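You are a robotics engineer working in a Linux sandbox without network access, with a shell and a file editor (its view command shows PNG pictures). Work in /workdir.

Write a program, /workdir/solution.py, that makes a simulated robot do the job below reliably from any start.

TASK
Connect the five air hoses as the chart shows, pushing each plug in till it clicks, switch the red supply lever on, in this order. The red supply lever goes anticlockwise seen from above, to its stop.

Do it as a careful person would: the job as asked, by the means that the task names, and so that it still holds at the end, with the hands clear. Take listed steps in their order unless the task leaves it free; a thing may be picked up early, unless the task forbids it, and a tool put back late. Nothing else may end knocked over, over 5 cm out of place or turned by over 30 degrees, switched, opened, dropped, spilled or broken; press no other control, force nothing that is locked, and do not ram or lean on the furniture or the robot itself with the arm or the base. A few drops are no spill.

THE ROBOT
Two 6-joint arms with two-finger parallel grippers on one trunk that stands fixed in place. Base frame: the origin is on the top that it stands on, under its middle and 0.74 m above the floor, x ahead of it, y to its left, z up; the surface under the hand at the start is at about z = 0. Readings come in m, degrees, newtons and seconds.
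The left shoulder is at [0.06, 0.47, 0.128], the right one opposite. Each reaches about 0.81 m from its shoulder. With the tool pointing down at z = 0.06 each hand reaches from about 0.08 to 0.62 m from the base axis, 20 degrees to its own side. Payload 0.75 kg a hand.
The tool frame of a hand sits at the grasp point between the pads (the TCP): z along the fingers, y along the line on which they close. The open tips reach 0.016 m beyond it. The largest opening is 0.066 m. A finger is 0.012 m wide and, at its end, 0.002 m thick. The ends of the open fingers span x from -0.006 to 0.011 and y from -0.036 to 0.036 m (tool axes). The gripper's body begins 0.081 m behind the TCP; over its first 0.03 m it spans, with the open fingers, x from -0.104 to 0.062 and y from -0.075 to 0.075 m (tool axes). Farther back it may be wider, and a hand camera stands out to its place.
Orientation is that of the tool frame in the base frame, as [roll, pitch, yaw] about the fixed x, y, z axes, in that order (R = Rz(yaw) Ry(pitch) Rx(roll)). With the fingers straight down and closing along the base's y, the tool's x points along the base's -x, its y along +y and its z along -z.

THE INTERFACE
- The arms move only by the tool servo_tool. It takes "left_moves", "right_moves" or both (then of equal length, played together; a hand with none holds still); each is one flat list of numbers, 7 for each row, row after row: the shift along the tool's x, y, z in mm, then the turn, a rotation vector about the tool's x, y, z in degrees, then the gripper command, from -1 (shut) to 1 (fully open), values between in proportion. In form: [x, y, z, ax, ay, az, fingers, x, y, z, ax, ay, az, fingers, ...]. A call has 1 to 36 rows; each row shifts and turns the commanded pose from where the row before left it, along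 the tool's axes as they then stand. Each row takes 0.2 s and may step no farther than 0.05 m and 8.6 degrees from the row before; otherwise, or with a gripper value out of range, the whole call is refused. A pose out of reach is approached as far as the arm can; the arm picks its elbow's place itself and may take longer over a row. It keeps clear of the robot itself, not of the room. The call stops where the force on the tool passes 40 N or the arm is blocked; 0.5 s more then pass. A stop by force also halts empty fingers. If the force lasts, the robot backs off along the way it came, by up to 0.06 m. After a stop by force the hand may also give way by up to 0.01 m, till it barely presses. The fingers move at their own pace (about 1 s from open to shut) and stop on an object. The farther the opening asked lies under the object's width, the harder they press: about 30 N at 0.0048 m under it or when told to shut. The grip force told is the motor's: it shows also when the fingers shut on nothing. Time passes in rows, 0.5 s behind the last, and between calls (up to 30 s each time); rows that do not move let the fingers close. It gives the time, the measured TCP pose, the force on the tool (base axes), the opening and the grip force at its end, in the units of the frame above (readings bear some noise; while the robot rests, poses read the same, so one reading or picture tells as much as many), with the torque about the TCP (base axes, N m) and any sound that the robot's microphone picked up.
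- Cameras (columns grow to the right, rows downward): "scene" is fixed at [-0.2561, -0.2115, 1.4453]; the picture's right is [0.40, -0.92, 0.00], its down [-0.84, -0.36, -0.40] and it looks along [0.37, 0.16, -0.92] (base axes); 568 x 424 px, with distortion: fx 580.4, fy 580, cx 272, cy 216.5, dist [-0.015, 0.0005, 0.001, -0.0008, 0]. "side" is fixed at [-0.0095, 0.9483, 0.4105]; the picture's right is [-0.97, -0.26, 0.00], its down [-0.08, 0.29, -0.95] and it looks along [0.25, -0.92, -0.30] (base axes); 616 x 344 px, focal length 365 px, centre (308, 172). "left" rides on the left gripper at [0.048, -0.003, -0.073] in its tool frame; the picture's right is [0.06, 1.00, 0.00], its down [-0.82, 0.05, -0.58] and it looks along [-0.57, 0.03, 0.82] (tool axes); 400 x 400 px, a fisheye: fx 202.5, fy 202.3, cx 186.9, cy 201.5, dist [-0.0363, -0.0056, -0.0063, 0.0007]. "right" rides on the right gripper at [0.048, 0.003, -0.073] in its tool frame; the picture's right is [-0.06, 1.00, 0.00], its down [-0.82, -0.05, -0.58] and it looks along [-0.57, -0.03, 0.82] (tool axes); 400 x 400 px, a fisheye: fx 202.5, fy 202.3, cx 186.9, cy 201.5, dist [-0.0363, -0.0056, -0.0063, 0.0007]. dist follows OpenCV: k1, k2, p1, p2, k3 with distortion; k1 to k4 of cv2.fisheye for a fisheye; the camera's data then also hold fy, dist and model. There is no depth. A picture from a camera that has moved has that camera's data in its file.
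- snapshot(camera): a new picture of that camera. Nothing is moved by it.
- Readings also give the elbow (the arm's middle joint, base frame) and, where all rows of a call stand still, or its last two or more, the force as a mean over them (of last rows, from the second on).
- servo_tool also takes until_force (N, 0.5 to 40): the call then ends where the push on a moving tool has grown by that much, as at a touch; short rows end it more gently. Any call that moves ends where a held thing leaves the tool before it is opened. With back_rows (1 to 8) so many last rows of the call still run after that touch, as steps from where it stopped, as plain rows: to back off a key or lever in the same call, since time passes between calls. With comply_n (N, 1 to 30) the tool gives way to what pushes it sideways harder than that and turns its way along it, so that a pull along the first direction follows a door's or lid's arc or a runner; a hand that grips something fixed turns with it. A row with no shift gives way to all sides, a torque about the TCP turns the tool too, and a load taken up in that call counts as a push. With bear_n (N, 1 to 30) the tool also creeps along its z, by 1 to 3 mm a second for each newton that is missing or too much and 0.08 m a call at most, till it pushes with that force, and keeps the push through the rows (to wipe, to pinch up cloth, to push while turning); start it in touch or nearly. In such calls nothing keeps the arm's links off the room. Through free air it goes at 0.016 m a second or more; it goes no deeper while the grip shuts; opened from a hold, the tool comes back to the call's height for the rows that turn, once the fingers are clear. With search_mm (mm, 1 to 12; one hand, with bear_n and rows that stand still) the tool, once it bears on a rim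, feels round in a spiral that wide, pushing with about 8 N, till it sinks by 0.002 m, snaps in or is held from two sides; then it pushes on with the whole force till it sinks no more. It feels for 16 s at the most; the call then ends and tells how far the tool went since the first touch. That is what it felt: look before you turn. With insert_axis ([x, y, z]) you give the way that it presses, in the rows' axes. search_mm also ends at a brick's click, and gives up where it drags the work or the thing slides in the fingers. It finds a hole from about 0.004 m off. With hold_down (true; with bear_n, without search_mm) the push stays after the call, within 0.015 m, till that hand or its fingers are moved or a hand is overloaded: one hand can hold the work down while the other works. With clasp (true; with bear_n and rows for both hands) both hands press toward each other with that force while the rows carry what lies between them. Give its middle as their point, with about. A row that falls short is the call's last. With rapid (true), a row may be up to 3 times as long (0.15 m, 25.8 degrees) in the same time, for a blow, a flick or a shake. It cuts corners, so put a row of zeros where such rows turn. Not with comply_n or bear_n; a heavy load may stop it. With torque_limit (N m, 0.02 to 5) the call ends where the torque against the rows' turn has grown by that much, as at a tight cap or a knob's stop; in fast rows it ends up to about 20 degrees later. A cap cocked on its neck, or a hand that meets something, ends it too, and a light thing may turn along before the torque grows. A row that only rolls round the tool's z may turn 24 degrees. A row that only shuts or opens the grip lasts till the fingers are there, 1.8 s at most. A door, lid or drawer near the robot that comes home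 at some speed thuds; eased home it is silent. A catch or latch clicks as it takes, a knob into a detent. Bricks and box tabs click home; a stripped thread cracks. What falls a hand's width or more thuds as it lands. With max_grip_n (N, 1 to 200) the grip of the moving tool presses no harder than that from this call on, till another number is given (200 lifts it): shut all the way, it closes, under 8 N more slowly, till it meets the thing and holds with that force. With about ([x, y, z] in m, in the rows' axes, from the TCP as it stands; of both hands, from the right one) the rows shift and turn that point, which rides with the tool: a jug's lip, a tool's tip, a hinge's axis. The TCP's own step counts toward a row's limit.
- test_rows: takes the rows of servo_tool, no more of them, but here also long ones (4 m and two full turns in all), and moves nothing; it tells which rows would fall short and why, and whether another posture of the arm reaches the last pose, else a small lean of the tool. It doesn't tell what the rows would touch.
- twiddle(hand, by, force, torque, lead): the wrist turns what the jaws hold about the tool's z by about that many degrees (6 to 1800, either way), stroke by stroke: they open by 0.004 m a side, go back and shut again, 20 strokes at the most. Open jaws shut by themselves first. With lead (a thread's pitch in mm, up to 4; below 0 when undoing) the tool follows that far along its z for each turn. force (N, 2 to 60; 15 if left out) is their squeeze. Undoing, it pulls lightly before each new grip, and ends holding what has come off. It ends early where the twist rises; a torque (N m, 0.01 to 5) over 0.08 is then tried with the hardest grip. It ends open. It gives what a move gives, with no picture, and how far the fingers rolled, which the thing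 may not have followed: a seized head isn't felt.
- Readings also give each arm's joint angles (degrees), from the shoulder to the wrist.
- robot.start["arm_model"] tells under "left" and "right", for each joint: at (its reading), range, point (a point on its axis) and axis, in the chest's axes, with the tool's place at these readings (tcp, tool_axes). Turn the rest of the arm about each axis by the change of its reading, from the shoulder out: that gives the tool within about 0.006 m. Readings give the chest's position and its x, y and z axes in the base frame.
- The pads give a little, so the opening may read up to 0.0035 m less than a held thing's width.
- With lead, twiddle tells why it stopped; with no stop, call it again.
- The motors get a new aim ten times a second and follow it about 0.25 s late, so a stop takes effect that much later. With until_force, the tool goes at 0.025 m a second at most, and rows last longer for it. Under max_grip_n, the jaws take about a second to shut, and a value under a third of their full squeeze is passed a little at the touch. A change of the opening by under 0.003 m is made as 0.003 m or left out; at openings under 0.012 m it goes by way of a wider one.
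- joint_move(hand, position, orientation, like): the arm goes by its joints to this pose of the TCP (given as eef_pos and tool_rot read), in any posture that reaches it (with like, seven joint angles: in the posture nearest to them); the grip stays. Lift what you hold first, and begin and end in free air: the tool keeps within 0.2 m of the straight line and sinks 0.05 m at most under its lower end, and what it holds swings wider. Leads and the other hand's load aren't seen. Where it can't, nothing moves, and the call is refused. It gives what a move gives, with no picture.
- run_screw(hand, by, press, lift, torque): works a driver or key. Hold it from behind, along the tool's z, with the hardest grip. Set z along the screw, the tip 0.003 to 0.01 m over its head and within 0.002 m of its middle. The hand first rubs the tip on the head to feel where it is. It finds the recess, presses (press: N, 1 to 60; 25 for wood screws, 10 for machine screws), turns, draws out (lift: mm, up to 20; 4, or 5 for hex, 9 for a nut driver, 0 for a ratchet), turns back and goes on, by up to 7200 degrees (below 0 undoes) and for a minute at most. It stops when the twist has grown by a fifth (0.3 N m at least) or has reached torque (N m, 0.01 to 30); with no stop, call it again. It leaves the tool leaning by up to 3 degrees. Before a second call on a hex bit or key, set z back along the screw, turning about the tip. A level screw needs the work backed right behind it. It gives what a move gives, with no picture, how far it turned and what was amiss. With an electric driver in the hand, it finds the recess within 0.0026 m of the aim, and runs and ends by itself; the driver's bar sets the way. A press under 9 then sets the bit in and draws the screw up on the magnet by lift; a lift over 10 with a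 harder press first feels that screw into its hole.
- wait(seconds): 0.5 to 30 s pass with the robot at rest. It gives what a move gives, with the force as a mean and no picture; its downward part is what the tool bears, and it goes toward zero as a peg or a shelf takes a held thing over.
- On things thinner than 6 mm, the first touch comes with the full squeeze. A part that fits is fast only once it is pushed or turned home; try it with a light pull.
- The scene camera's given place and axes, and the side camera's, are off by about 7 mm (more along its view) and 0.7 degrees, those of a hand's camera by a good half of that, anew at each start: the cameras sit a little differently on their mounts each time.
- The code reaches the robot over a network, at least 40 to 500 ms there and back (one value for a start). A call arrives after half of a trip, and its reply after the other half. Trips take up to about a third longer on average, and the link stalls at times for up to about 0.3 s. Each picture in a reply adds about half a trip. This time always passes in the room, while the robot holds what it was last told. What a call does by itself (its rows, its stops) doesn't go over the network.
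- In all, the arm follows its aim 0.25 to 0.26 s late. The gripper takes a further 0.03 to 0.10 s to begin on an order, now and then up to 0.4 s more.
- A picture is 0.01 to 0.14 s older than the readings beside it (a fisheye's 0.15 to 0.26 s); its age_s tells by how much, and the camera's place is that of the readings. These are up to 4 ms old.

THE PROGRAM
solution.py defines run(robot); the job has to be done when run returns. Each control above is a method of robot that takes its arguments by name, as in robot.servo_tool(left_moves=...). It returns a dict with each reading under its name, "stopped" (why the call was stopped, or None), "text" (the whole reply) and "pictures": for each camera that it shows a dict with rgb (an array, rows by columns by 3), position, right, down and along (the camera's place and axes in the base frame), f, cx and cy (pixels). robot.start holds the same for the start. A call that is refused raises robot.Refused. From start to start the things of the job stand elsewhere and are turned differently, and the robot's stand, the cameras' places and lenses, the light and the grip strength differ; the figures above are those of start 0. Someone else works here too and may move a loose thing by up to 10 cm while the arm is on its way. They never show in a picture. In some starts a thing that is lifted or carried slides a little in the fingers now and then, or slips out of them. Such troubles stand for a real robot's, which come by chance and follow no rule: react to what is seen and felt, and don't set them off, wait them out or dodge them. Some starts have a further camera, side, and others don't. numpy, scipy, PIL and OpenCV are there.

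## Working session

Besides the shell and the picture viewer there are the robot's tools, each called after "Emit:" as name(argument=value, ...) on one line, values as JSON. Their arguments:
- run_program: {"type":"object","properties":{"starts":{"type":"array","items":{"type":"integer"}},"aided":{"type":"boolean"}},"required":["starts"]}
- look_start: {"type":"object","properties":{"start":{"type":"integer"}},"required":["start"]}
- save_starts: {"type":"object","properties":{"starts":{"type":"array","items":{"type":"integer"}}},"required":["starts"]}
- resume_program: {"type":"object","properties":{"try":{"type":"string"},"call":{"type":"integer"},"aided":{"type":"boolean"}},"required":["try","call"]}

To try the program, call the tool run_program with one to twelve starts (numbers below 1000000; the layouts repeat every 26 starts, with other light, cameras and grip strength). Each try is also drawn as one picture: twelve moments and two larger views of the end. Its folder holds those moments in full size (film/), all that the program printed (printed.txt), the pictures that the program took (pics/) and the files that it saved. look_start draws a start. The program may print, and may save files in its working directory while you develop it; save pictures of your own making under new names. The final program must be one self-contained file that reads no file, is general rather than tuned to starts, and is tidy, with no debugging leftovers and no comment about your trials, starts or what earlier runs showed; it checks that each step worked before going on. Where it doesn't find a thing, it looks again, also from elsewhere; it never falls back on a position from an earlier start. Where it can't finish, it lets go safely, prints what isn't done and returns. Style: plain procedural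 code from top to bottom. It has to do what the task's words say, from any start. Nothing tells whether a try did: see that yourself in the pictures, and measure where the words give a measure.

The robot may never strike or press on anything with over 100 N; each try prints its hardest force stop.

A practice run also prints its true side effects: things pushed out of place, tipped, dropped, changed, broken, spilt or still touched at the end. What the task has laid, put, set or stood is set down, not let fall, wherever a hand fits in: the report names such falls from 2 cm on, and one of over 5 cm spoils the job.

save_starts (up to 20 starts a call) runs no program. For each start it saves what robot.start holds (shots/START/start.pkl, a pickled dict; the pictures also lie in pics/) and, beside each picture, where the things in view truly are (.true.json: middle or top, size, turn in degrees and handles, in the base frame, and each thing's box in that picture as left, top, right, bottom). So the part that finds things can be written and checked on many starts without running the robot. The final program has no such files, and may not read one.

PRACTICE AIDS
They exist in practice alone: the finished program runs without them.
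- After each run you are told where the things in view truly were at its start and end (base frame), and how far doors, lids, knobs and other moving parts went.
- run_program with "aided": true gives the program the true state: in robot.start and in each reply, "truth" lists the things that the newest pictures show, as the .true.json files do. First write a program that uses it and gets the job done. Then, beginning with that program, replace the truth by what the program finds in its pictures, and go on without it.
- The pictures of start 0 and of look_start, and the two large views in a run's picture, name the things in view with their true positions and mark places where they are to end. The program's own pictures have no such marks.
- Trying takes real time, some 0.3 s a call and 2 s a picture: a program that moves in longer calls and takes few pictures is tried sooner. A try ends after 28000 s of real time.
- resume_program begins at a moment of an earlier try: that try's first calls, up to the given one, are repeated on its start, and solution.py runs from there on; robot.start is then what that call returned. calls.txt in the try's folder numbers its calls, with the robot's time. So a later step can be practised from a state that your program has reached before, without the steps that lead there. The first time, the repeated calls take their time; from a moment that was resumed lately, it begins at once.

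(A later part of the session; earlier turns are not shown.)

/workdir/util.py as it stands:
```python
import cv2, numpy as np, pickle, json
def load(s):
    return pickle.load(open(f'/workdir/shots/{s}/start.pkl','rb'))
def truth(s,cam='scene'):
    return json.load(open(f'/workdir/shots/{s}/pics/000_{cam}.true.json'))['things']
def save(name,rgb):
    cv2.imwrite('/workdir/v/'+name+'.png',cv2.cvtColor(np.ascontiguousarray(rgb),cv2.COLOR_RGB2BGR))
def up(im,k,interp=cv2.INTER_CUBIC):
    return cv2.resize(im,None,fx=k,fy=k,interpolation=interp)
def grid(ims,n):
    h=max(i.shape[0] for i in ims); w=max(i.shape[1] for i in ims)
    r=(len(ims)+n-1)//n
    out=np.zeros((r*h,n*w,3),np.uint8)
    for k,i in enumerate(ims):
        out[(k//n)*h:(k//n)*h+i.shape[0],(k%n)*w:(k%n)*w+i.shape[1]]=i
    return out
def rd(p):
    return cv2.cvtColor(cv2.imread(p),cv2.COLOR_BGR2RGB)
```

View /workdir/v/a.png

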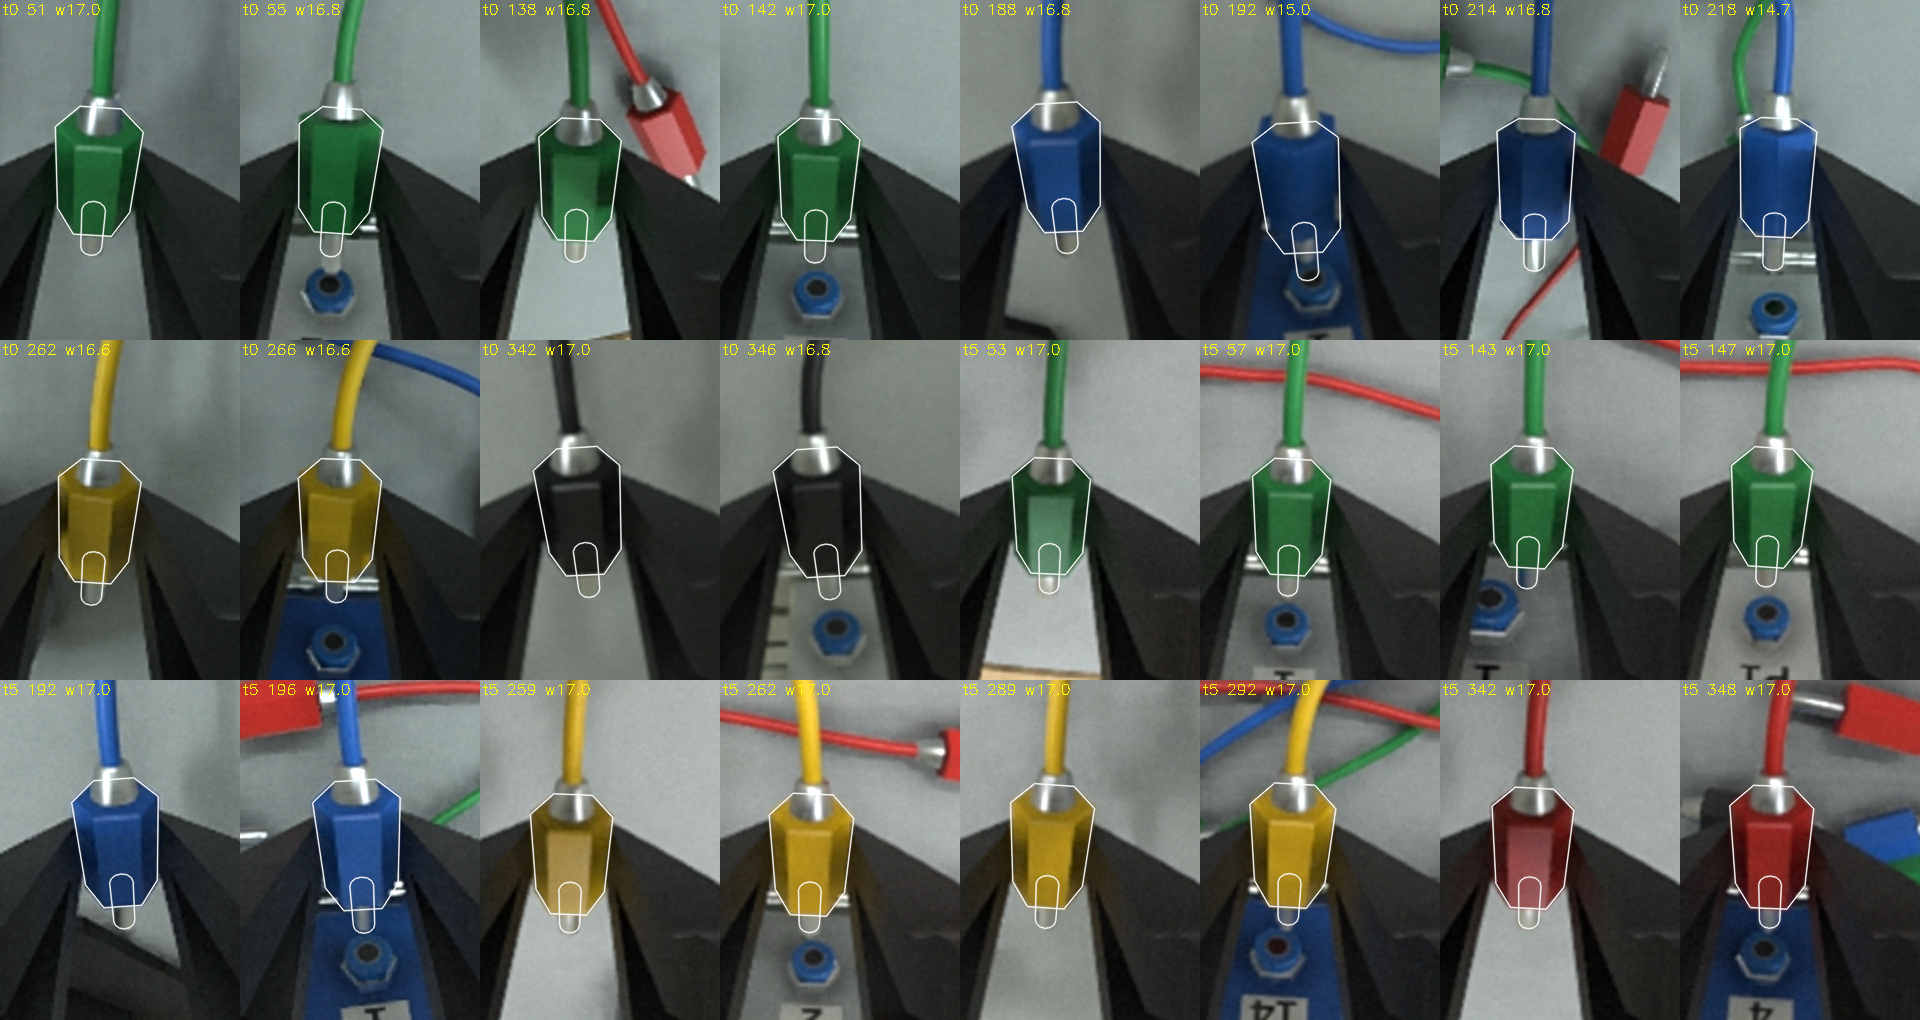

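```bash
cd /workdir && python3 - <<'EOF'
import pickle,re,collections,numpy as np
for f in ('010_start0','010_start5'):
    L=pickle.load(open(f'runs/{f}/log.pkl','rb'))
    for i,(n,k,o) in enumerate(L[1:],1):
        ex=[l for l in o['text'].split('\n') if not re.match(r'(left|right)[_ ](eef|tool|ft|torque|gripper|joint|elbow|mean|joints)|chest|time|stops so far|stopped in|heard',l) and l.strip()]
        if n!='snapshot' and ex: print(f,i,str(ex)[:230])
L=pickle.load(open('runs/010_start5/log.pkl','rb'))
for i in list(range(264,277))+list(range(410,422)):
    n,k,o=L[i]; h='left' if 'left_moves' in k else 'right'
    if n=='servo_tool': print(i,o[h+'_eef_pos'],o[h+'_tool_rot'],o[h+'_ft_force'],o[h+'_torque'],o[h+'_joint angles'])
for h in pickle.load(open('held.pkl','rb'))[:8]:
    print(h['i'],[ (t['centre'],t.get('tilt'),t.get('yaw'),t.get('foot_top_z')) for t in h['truth'] if t['name']==h['colour']+' hose plug' and t['centre'][2]>0.02])
EOF
```

```text
010_start0 38 ['the right upper arm leant on something, up to 6 N']
010_start0 40 ['the right upper arm leant on something, up to 8 N']
010_start5 174 ['the right upper arm leant on something, up to 39 N', 'hardest press of base, trunk or arm so far: 39 N']
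010_start5 176 ['the right upper arm leant on something, up to 47 N', 'hardest press of base, trunk or arm so far: 46 N']
010_start5 177 ['the right upper arm leant on something, up to 44 N', 'hardest press of base, trunk or arm so far: 46 N']
010_start5 178 ['the right upper arm leant on something, up to 17 N', 'hardest press of base, trunk or arm so far: 46 N']
010_start5 179 ['hardest press of base, trunk or arm so far: 46 N']
010_start5 180 ['hardest press of base, trunk or arm so far: 46 N']
010_start5 181 ['hardest press of base, trunk or arm so far: 46 N']
010_start5 182 ['the right upper arm leant on something, up to 35 N', 'hardest press of base, trunk or arm so far: 46 N']
010_start5 185 ['the right upper arm leant on something, up to 4 N', 'hardest press of base, trunk or arm so far: 46 N']
010_start5 187 ['hardest press of base, trunk or arm so far: 46 N']
010_start5 188 ['hardest press of base, trunk or arm so far: 46 N']
010_start5 189 ['hardest press of base, trunk or arm so far: 46 N']
010_start5 190 ['hardest press of base, trunk or arm so far: 46 N']
010_start5 191 ['hardest press of base, trunk or arm so far: 46 N']
010_start5 193 ['hardest press of base, trunk or arm so far: 46 N']
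010_start5 194 ['hardest press of base, trunk or arm so far: 46 N']
010_start5 195 ['hardest press of base, trunk or arm so far: 46 N']
010_start5 197 ['hardest press of base, trunk or arm so far: 46 N']
010_start5 198 ['hardest press of base, trunk or arm so far: 46 N']
010_start5 199 ['hardest press of base, trunk or arm so far: 46 N']
010_start5 200 ['hardest press of base, trunk or arm so far: 46 N']
010_start5 201 ['hardest press of base, trunk or arm so far: 46 N']
010_start5 202 ['hardest press of base, trunk or arm so far: 46 N']
010_start5 203 ['hardest press of base, trunk or arm so far: 46 N']
010_start5 204 ['hardest press of base, trunk or arm so far: 46 N']
010_start5 205 ['hardest press of base, trunk or arm so far: 46 N']
010_start5 206 ['hardest press of base, trunk or arm so far: 46 N']
010_start5 207 ['hardest press of base, trunk or arm so far: 46 N']
010_start5 208 ['hardest press of base, trunk or arm so far: 46 N']
010_start5 209 ['hardest press of base, trunk or arm so far: 46 N']
010_start5 210 ['hardest press of base, trunk or arm so far: 46 N']
010_start5 211 ['hardest press of base, trunk or arm so far: 46 N']
010_start5 212 ['hardest press of base, trunk or arm so far: 46 N']
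010_start5 213 ['hardest press of base, trunk or arm so far: 46 N']
010_start5 214 ['hardest press of base, trunk or arm so far: 46 N']
010_start5 215 ['hardest press of base, trunk or arm so far: 46 N']
010_start5 216 ['hardest press of base, trunk or arm so far: 46 N']
010_start5 217 ['hardest press of base, trunk or arm so far: 46 N']
010_start5 218 ['hardest press of base, trunk or arm so far: 46 N']
010_start5 219 ['hardest press of base, trunk or arm so far: 46 N']
010_start5 220 ['hardest press of base, trunk or arm so far: 46 N']
010_start5 221 ['hardest press of base, trunk or arm so far: 46 N']
010_start5 222 ['hardest press of base, trunk or arm so far: 46 N']
010_start5 223 ['hardest press of base, trunk or arm so far: 46 N']
010_start5 224 ['hardest press of base, trunk or arm so far: 46 N']
010_start5 225 ['hardest press of base, trunk or arm so far: 46 N']
010_start5 226 ['hardest press of base, trunk or arm so far: 46 N']
010_start5 227 ['hardest press of base, trunk or arm so far: 46 N']
010_start5 228 ['hardest press of base, trunk or arm so far: 46 N']
010_start5 229 ['hardest press of base, trunk or arm so far: 46 N']
010_start5 230 ['hardest press of base, trunk or arm so far: 46 N']
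010_start5 231 ['hardest press of base, trunk or arm so far: 46 N']
010_start5 232 ['hardest press of base, trunk or arm so far: 46 N']
010_start5 233 ['hardest press of base, trunk or arm so far: 46 N']
010_start5 234 ['hardest press of base, trunk or arm so far: 46 N']
010_start5 235 ['hardest press of base, trunk or arm so far: 46 N']
010_start5 236 ['hardest press of base, trunk or arm so far: 46 N']
010_start5 237 ['hardest press of base, trunk or arm so far: 46 N']
010_start5 238 ['hardest press of base, trunk or arm so far: 46 N']
010_start5 239 ['hardest press of base, trunk or arm so far: 46 N']
010_start5 242 ['hardest press of base, trunk or arm so far: 46 N']
010_start5 244 ['hardest press of base, trunk or arm so far: 46 N']
010_start5 245 ['hardest press of base, trunk or arm so far: 46 N']
010_start5 246 ['hardest press of base, trunk or arm so far: 46 N']
010_start5 247 ['hardest press of base, trunk or arm so far: 46 N']
010_start5 248 ['hardest press of base, trunk or arm so far: 46 N']
010_start5 249 ['hardest press of base, trunk or arm so far: 46 N']
010_start5 252 ['hardest press of base, trunk or arm so far: 46 N']
010_start5 254 ['hardest press of base, trunk or arm so far: 46 N']
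010_start5 255 ['hardest press of base, trunk or arm so far: 46 N']
010_start5 256 ['hardest press of base, trunk or arm so far: 46 N']
010_start5 257 ['hardest press of base, trunk or arm so far: 46 N']
010_start5 258 ['hardest press of base, trunk or arm so far: 46 N']
010_start5 260 ['hardest press of base, trunk or arm so far: 46 N']
010_start5 261 ['hardest press of base, trunk or arm so far: 46 N']
010_start5 263 ['hardest press of base, trunk or arm so far: 46 N']
010_start5 264 ['hardest press of base, trunk or arm so far: 46 N']
010_start5 265 ['hardest press of base, trunk or arm so far: 46 N']
010_start5 266 ['hardest press of base, trunk or arm so far: 46 N']
010_start5 267 ['hardest press of base, trunk or arm so far: 46 N']
010_start5 268 ['hardest press of base, trunk or arm so far: 46 N']
010_start5 269 ['hardest press of base, trunk or arm so far: 46 N']
010_start5 270 ['hardest press of base, trunk or arm so far: 46 N']
010_start5 271 ['hardest press of base, trunk or arm so far: 46 N']
010_start5 272 ['hardest press of base, trunk or arm so far: 46 N']
010_start5 273 ['hardest press of base, trunk or arm so far: 46 N']
010_start5 274 ['hardest press of base, trunk or arm so far: 46 N']
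010_start5 275 ['hardest press of base, trunk or arm so far: 46 N']
010_start5 276 ['hardest press of base, trunk or arm so far: 46 N']
010_start5 277 ['hardest press of base, trunk or arm so far: 46 N']
010_start5 278 ['hardest press of base, trunk or arm so far: 46 N']
010_start5 279 ['hardest press of base, trunk or arm so far: 46 N']
010_start5 282 ['hardest press of base, trunk or arm so far: 46 N']
010_start5 284 ['hardest press of base, trunk or arm so far: 46 N']
010_start5 285 ['hardest press of base, trunk or arm so far: 46 N']
010_start5 286 ['hardest press of base, trunk or arm so far: 46 N']
010_start5 287 ['hardest press of base, trunk or arm so far: 46 N']
010_start5 288 ['hardest press of base, trunk or arm so far: 46 N']
010_start5 290 ['hardest press of base, trunk or arm so far: 46 N']
010_start5 291 ['hardest press of base, trunk or arm so far: 46 N']
010_start5 293 ['hardest press of base, trunk or arm so far: 46 N']
010_start5 294 ['hardest press of base, trunk or arm so far: 46 N']
010_start5 295 ['hardest press of base, trunk or arm so far: 46 N']
010_start5 296 ['hardest press of base, trunk or arm so far: 46 N']
010_start5 297 ['hardest press of base, trunk or arm so far: 46 N']
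010_start5 298 ['hardest press of base, trunk or arm so far: 46 N']
010_start5 299 ['hardest press of base, trunk or arm so far: 46 N']
010_start5 300 ['hardest press of base, trunk or arm so far: 46 N']
010_start5 301 ['hardest press of base, trunk or arm so far: 46 N']
010_start5 302 ['hardest press of base, trunk or arm so far: 46 N']
010_start5 303 ['hardest press of base, trunk or arm so far: 46 N']
010_start5 304 ['hardest press of base, trunk or arm so far: 46 N']
010_start5 305 ['hardest press of base, trunk or arm so far: 46 N']
010_start5 306 ['hardest press of base, trunk or arm so far: 46 N']
010_start5 307 ['hardest press of base, trunk or arm so far: 46 N']
010_start5 308 ['hardest press of base, trunk or arm so far: 46 N']
010_start5 309 ['hardest press of base, trunk or arm so far: 46 N']
010_start5 310 ['hardest press of base, trunk or arm so far: 46 N']
010_start5 311 ['hardest press of base, trunk or arm so far: 46 N']
010_start5 312 ['hardest press of base, trunk or arm so far: 46 N']
010_start5 313 ['hardest press of base, trunk or arm so far: 46 N']
010_start5 314 ['hardest press of base, trunk or arm so far: 46 N']
010_start5 315 ['hardest press of base, trunk or arm so far: 46 N']
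010_start5 316 ['hardest press of base, trunk or arm so far: 46 N']
010_start5 317 ['hardest press of base, trunk or arm so far: 46 N']
010_start5 318 ['hardest press of base, trunk or arm so far: 46 N']
010_start5 319 ['hardest press of base, trunk or arm so far: 46 N']
010_start5 320 ['hardest press of base, trunk or arm so far: 46 N']
010_start5 321 ['hardest press of base, trunk or arm so far: 46 N']
010_start5 322 ['hardest press of base, trunk or arm so far: 46 N']
010_start5 323 ['hardest press of base, trunk or arm so far: 46 N']
010_start5 324 ['hardest press of base, trunk or arm so far: 46 N']
010_start5 325 ['hardest press of base, trunk or arm so far: 46 N']
010_start5 326 ['hardest press of base, trunk or arm so far: 46 N']
010_start5 327 ['hardest press of base, trunk or arm so far: 46 N']
010_start5 330 ['hardest press of base, trunk or arm so far: 46 N']
010_start5 332 ['hardest press of base, trunk or arm so far: 46 N']
010_start5 335 ['hardest press of base, trunk or arm so far: 46 N']
010_start5 337 ['hardest press of base, trunk or arm so far: 46 N']
010_start5 338 ['hardest press of base, trunk or arm so far: 46 N']
010_start5 339 ['hardest press of base, trunk or arm so far: 46 N']
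010_start5 340 ['hardest press of base, trunk or arm so far: 46 N']
010_start5 341 ['hardest press of base, trunk or arm so far: 46 N']
010_start5 343 ['hardest press of base, trunk or arm so far: 46 N']
010_start5 344 ['hardest press of base, trunk or arm so far: 46 N']
010_start5 345 ['hardest press of base, trunk or arm so far: 46 N']
010_start5 346 ['hardest press of base, trunk or arm so far: 46 N']
010_start5 347 ['hardest press of base, trunk or arm so far: 46 N']
010_start5 349 ['hardest press of base, trunk or arm so far: 46 N']
010_start5 350 ['hardest press of base, trunk or arm so far: 46 N']
010_start5 351 ['hardest press of base, trunk or arm so far: 46 N']
010_start5 352 ['hardest press of base, trunk or arm so far: 46 N']
010_start5 353 ['hardest press of base, trunk or arm so far: 46 N']
010_start5 354 ['hardest press of base, trunk or arm so far: 46 N']
010_start5 355 ['hardest press of base, trunk or arm so far: 46 N']
010_start5 356 ['hardest press of base, trunk or arm so far: 46 N']
010_start5 357 ['hardest press of base, trunk or arm so far: 46 N']
010_start5 358 ['hardest press of base, trunk or arm so far: 46 N']
010_start5 359 ['hardest press of base, trunk or arm so far: 46 N']
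010_start5 360 ['hardest press of base, trunk or arm so far: 46 N']
010_start5 361 ['hardest press of base, trunk or arm so far: 46 N']
010_start5 362 ['hardest press of base, trunk or arm so far: 46 N']
010_start5 363 ['hardest press of base, trunk or arm so far: 46 N']
010_start5 364 ['hardest press of base, trunk or arm so far: 46 N']
010_start5 365 ['hardest press of base, trunk or arm so far: 46 N']
010_start5 366 ['hardest press of base, trunk or arm so far: 46 N']
010_start5 367 ['hardest press of base, trunk or arm so far: 46 N']
010_start5 368 ['hardest press of base, trunk or arm so far: 46 N']
010_start5 369 ['hardest press of base, trunk or arm so far: 46 N']
010_start5 370 ['hardest press of base, trunk or arm so far: 46 N']
010_start5 371 ['hardest press of base, trunk or arm so far: 46 N']
010_start5 372 ['hardest press of base, trunk or arm so far: 46 N']
010_start5 373 ['hardest press of base, trunk or arm so far: 46 N']
010_start5 374 ['hardest press of base, trunk or arm so far: 46 N']
010_start5 375 ['hardest press of base, trunk or arm so far: 46 N']
010_start5 376 ['hardest press of base, trunk or arm so far: 46 N']
010_start5 377 ['hardest press of base, trunk or arm so far: 46 N']
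010_start5 378 ['hardest press of base, trunk or arm so far: 46 N']
010_start5 379 ['hardest press of base, trunk or arm so far: 46 N']
010_start5 380 ['hardest press of base, trunk or arm so far: 46 N']
010_start5 381 ['hardest press of base, trunk or arm so far: 46 N']
010_start5 382 ['hardest press of base, trunk or arm so far: 46 N']
010_start5 383 ['hardest press of base, trunk or arm so far: 46 N']
010_start5 384 ['hardest press of base, trunk or arm so far: 46 N']
010_start5 385 ['hardest press of base, trunk or arm so far: 46 N']
010_start5 386 ['hardest press of base, trunk or arm so far: 46 N']
010_start5 387 ['hardest press of base, trunk or arm so far: 46 N']
010_start5 388 ['hardest press of base, trunk or arm so far: 46 N']
010_start5 389 ['hardest press of base, trunk or arm so far: 46 N']
010_start5 394 ['hardest press of base, trunk or arm so far: 46 N']
010_start5 396 ['hardest press of base, trunk or arm so far: 46 N']
010_start5 397 ['hardest press of base, trunk or arm so far: 46 N']
010_start5 398 ['hardest press of base, trunk or arm so far: 46 N']
010_start5 399 ['hardest press of base, trunk or arm so far: 46 N']
010_start5 400 ['hardest press of base, trunk or arm so far: 46 N']
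010_start5 402 ['hardest press of base, trunk or arm so far: 46 N']
010_start5 403 ['hardest press of base, trunk or arm so far: 46 N']
010_start5 404 ['hardest press of base, trunk or arm so far: 46 N']
010_start5 405 ['hardest press of base, trunk or arm so far: 46 N']
010_start5 407 ['hardest press of base, trunk or arm so far: 46 N']
010_start5 408 ['hardest press of base, trunk or arm so far: 46 N']
010_start5 409 ['hardest press of base, trunk or arm so far: 46 N']
010_start5 410 ['hardest press of base, trunk or arm so far: 46 N']
010_start5 411 ['hardest press of base, trunk or arm so far: 46 N']
010_start5 412 ['hardest press of base, trunk or arm so far: 46 N']
010_start5 413 ['hardest press of base, trunk or arm so far: 46 N']
010_start5 414 ['hardest press of base, trunk or arm so far: 46 N']
010_start5 415 ['hardest press of base, trunk or arm so far: 46 N']
010_start5 416 ['hardest press of base, trunk or arm so far: 46 N']
010_start5 417 ['hardest press of base, trunk or arm so far: 46 N']
010_start5 418 ['hardest press of base, trunk or arm so far: 46 N']
010_start5 419 ['hardest press of base, trunk or arm so far: 46 N']
010_start5 420 ['hardest press of base, trunk or arm so far: 46 N']
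010_start5 421 ['hardest press of base, trunk or arm so far: 46 N']
010_start5 422 ['hardest press of base, trunk or arm so far: 46 N']
010_start5 423 ['hardest press of base, trunk or arm so far: 46 N']
010_start5 424 ['hardest press of base, trunk or arm so far: 46 N']
010_start5 427 ['hardest press of base, trunk or arm so far: 46 N']
010_start5 429 ['hardest press of base, trunk or arm so far: 46 N']
010_start5 432 ['hardest press of base, trunk or arm so far: 46 N']
010_start5 435 ['hardest press of base, trunk or arm so far: 46 N']
264 [0.3272, 0.3078, 0.0537] [-176.4, 15.6, -176.2] [-5.8, 3.7, 0.6] [0.23, 0.17, 0.01] [35.7, -6.1, 0.0, 134.6, -11.6, 37.6, 47.3]
265 [0.3387, 0.3081, 0.0515] [-176.4, 15.0, -176.1] [-15.8, 7.1, 3.4] [-0.09, -0.27, -0.01] [34.0, -4.0, 0.0, 132.6, -10.3, 37.8, 44.7]
266 [0.3389, 0.3081, 0.0517] [-176.5, 15.1, -175.7] [-2.6, -1.6, -3.0] [0.08, 0.38, 0.12] [34.2, -4.0, 0.0, 132.6, -10.6, 37.8, 45.5]
267 [0.3393, 0.308, 0.0518] [-176.4, 15.2, -175.8] [-5.6, -0.9, -1.2] [0.17, 0.39, 0.08] [34.1, -3.9, 0.0, 132.6, -10.6, 37.6, 45.4]
268 [0.3395, 0.3081, 0.0518] [-176.4, 15.3, -175.9] [-11.0, 1.3, -2.1] [0.16, 0.19, 0.03] [34.0, -3.9, 0.0, 132.6, -10.6, 37.5, 45.3]
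269 [0.3405, 0.3084, 0.052] [-176.2, 15.5, -175.5] [-12.3, 1.2, -3.0] [-0.01, 0.47, 0.13] [34.0, -3.9, 0.0, 132.6, -10.7, 37.3, 45.7]
270 [0.3441, 0.3087, 0.0535] [-176.2, 15.9, -175.9] [-18.8, 4.2, 0.2] [-0.12, -0.07, -0.08] [33.6, -3.8, 0.0, 132.2, -10.8, 37.2, 45.0]
271 [0.3442, 0.3087, 0.0534] [-176.2, 15.7, -175.8] [-30.0, 6.8, 4.6] [-0.18, -0.11, -0.07] [33.6, -3.8, 0.0, 132.1, -10.8, 37.3, 45.0]
272 [0.3445, 0.3086, 0.0533] [-176.1, 15.5, -175.7] [-28.4, 6.5, 5.0] [0.01, 0.09, -0.02] [33.4, -3.7, 0.0, 132.0, -10.4, 37.4, 44.6]
273 [0.3447, 0.3085, 0.0531] [-176.0, 15.5, -175.6] [-32.8, 6.9, 5.7] [0.07, 0.25, 0.05] [33.4, -3.6, 0.0, 131.9, -10.3, 37.4, 44.6]
274 [0.3454, 0.3085, 0.0533] [-175.8, 15.6, -174.9] [-32.5, 5.4, 3.4] [-0.05, 0.54, 0.24] [33.3, -3.6, 0.0, 131.9, -10.4, 37.3, 45.3]
275 [0.3487, 0.3086, 0.054] [-175.9, 15.8, -175.2] [-32.8, 6.6, 0.8] [-0.08, 0.23, 0.12] [33.0, -3.2, 0.0, 131.4, -10.4, 37.2, 44.7]
276 [0.343, 0.3095, 0.0587] [-174.8, 20.1, -174.9] [-9.1, 4.9, 2.8] [-0.17, -0.33, -0.07] [34.9, -6.4, 0.0, 135.0, -15.8, 33.5, 50.9]
410 [0.3415, -0.2483, 0.055] [179.3, 13.7, 176.3] [-8.2, -5.2, -1.9] [0.08, -0.13, 0.06] [43.5, 3.8, 0.0, 121.8, -13.4, 45.4, 55.8]
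411 [0.3415, -0.2482, 0.055] [179.2, 13.7, 175.8] [-0.7, 2.3, -1.0] [-0.09, 0.24, -0.12] [43.5, 3.8, 0.0, 121.8, -13.4, 45.4, 56.3]
412 [0.3416, -0.2483, 0.055] [179.3, 13.7, 176.1] [-5.3, 1.9, -3.0] [-0.17, 0.16, -0.01] [43.5, 3.7, 0.0, 121.8, -13.4, 45.3, 56.0]
413 [0.3417, -0.2484, 0.0549] [179.2, 13.7, 175.8] [-5.8, 2.7, -2.6] [-0.08, 0.36, -0.14] [43.5, 3.7, 0.0, 121.8, -13.4, 45.3, 56.3]
414 [0.3418, -0.2486, 0.0549] [179.2, 13.7, 176.0] [-12.7, -1.4, -3.5] [-0.03, 0.14, -0.01] [43.4, 3.7, 0.0, 121.9, -13.4, 45.3, 56.0]
415 [0.344, -0.2495, 0.0552] [179.1, 13.9, 176.4] [-11.7, 0.2, -5.4] [-0.16, 0.23, 0.04] [43.1, 3.7, 0.0, 121.8, -13.4, 44.9, 55.3]
416 [0.3485, -0.2497, 0.0569] [178.9, 14.5, 176.2] [-13.7, -1.2, -5.3] [0.04, 0.29, 0.0] [42.7, 3.8, 0.0, 121.5, -13.8, 44.7, 55.3]
417 [0.3493, -0.2497, 0.0568] [179.0, 14.5, 176.3] [-25.6, -5.0, -0.5] [0.07, -0.04, 0.17] [42.6, 3.9, 0.0, 121.3, -13.9, 44.8, 55.2]
418 [0.3494, -0.2497, 0.0569] [179.1, 14.4, 176.5] [-27.1, -4.7, -3.3] [-0.03, -0.03, 0.15] [42.6, 3.9, 0.0, 121.2, -13.8, 44.9, 54.9]
419 [0.3496, -0.2497, 0.0569] [179.0, 14.2, 176.4] [-31.3, -6.4, 1.3] [0.01, 0.09, 0.08] [42.4, 4.0, 0.0, 121.1, -13.4, 45.1, 54.5]
420 [0.3497, -0.2499, 0.057] [179.0, 14.2, 176.3] [-33.1, -5.4, 1.2] [-0.25, 0.37, 0.03] [42.4, 4.1, 0.0, 121.0, -13.4, 45.1, 54.6]
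421 [0.3439, -0.2489, 0.0605] [177.9, 18.0, 175.5] [-8.2, -6.6, 4.1] [0.05, -0.26, 0.07] [44.6, 1.7, 0.0, 124.2, -18.2, 41.9, 61.0]
51 [([0.313, -0.031, 0.031], 89, 123.0, [0.023, 0.04])]
55 [([0.324, 0.194, 0.046], 110, 16.0, [0.031, 0.062])]
138 [([0.289, 0.464, 0.042], 90, 149.0, [0.03, 0.054])]
142 [([0.321, 0.263, 0.05], 92, 91.0, [0.037, 0.063])]
188 [([0.214, -0.293, 0.043], 92, -15.0, [0.03, 0.055])]
192 [([0.325, 0.026, 0.05], 94, 90.0, [0.039, 0.061])]
214 [([0.29, 0.151, 0.039], 93, 139.0, [0.029, 0.048]), ([0.362, 0.027, 0.045], 90, 90.0, [0.035, 0.055])]
218 [([0.323, 0.144, 0.048], 97, -81.0, [0.034, 0.062]), ([0.362, 0.027, 0.045], 90, 90.0, [0.035, 0.055])]
```

View /workdir/runs/010_start5/film.png

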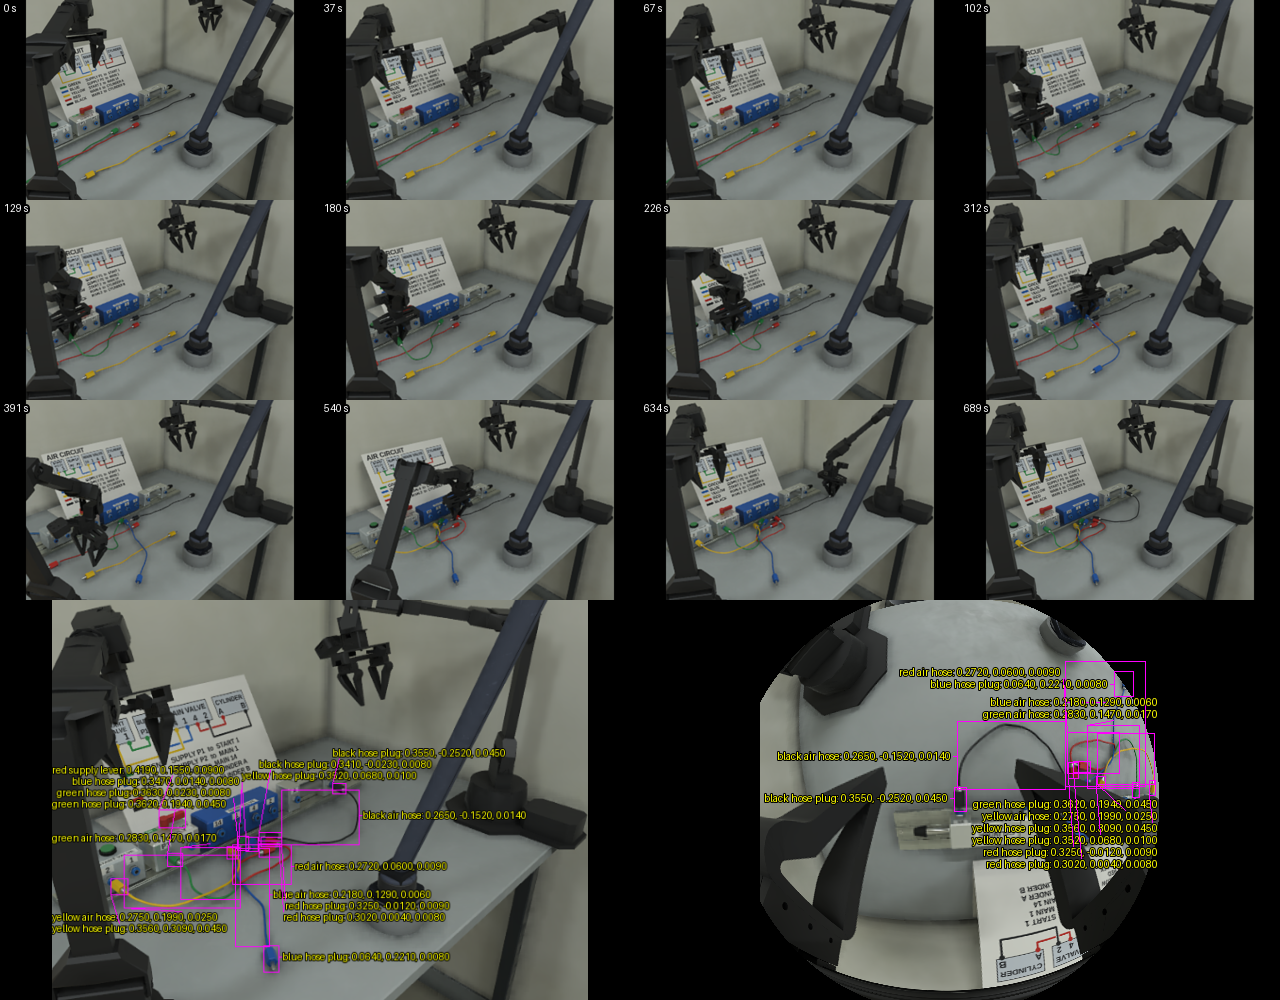

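```bash
cd /workdir
python3 - <<'EOF'
import pickle,re,collections,numpy as np
for f in ('010_start0','010_start5','009_start0','009_start3','009_start5','009_start12'):
    L=pickle.load(open(f'runs/{f}/log.pkl','rb'))
    for i,(n,k,o) in enumerate(L[1:],1):
        if 'leant' in o['text']: print(f,i,re.search(r'the \w+ upper arm.*',o['text']).group(0)[-12:],o['right_elbow'],o['right_joint angles'][:2])
    E=np.array([o['right_elbow']+o['left_elbow'] for n,k,o in L if 'right_elbow' in o]); print(f,E.min(0),E.max(0))
EOF
python3 - <<'EOF'
from util import *
ims=[cv2.resize(load(s)['pictures']['scene']['rgb'],(284,212),interpolation=cv2.INTER_AREA) for s in range(26)]
save('a',grid(ims,7))
EOF
```

```text
010_start0 38 g, up to 6 N [0.02, -0.514, 0.4281] [47.5, -22.5]
010_start0 40 g, up to 8 N [0.0971, -0.4411, 0.4299] [38.0, -2.3]
010_start0 [ 0.017  -0.514   0.274   0.0091  0.2529  0.3109] [ 0.197  -0.239   0.433   0.1748  0.5179  0.4341]
010_start5 174 , up to 39 N [0.0269, -0.5199, 0.4281] [56.6, -22.5]
010_start5 176 , up to 47 N [0.028, -0.52, 0.4279] [57.0, -22.5]
010_start5 177 , up to 44 N [0.0291, -0.52, 0.4281] [58.4, -22.3]
010_start5 178 , up to 17 N [0.063, -0.4578, 0.434] [75.3, -8.9]
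010_start5 182 , up to 35 N [0.045, -0.524, 0.429] [74.6, -21.7]
010_start5 185 g, up to 4 N [0.0519, -0.5009, 0.432] [75.9, -17.2]
010_start5 [ 0.0169 -0.524   0.307   0.017   0.2448  0.306 ] [ 0.171  -0.246   0.4341  0.175   0.5162  0.4342]
009_start0 [ 0.0181 -0.5141  0.3408  0.018   0.273   0.336 ] [ 0.1659 -0.277   0.4341  0.1679  0.5151  0.434 ]
009_start3 [ 0.0169 -0.5159  0.3839  0.0182  0.2424  0.3099] [ 0.1327 -0.3191  0.4342  0.154   0.5151  0.4341]
009_start5 [ 0.0183 -0.5141  0.33    0.0171  0.2711  0.333 ] [ 0.17   -0.2691  0.4341  0.1699  0.516   0.4341]
009_start12 38 g, up to 5 N [0.0162, -0.5169, 0.4272] [46.8, -23.3]
009_start12 40 g, up to 8 N [0.051, -0.48, 0.4338] [48.2, -13.7]
009_start12 [ 0.0162 -0.5169  0.3661  0.016   0.297   0.3742] [ 0.1188 -0.287   0.434   0.1151  0.5281  0.434 ]
```

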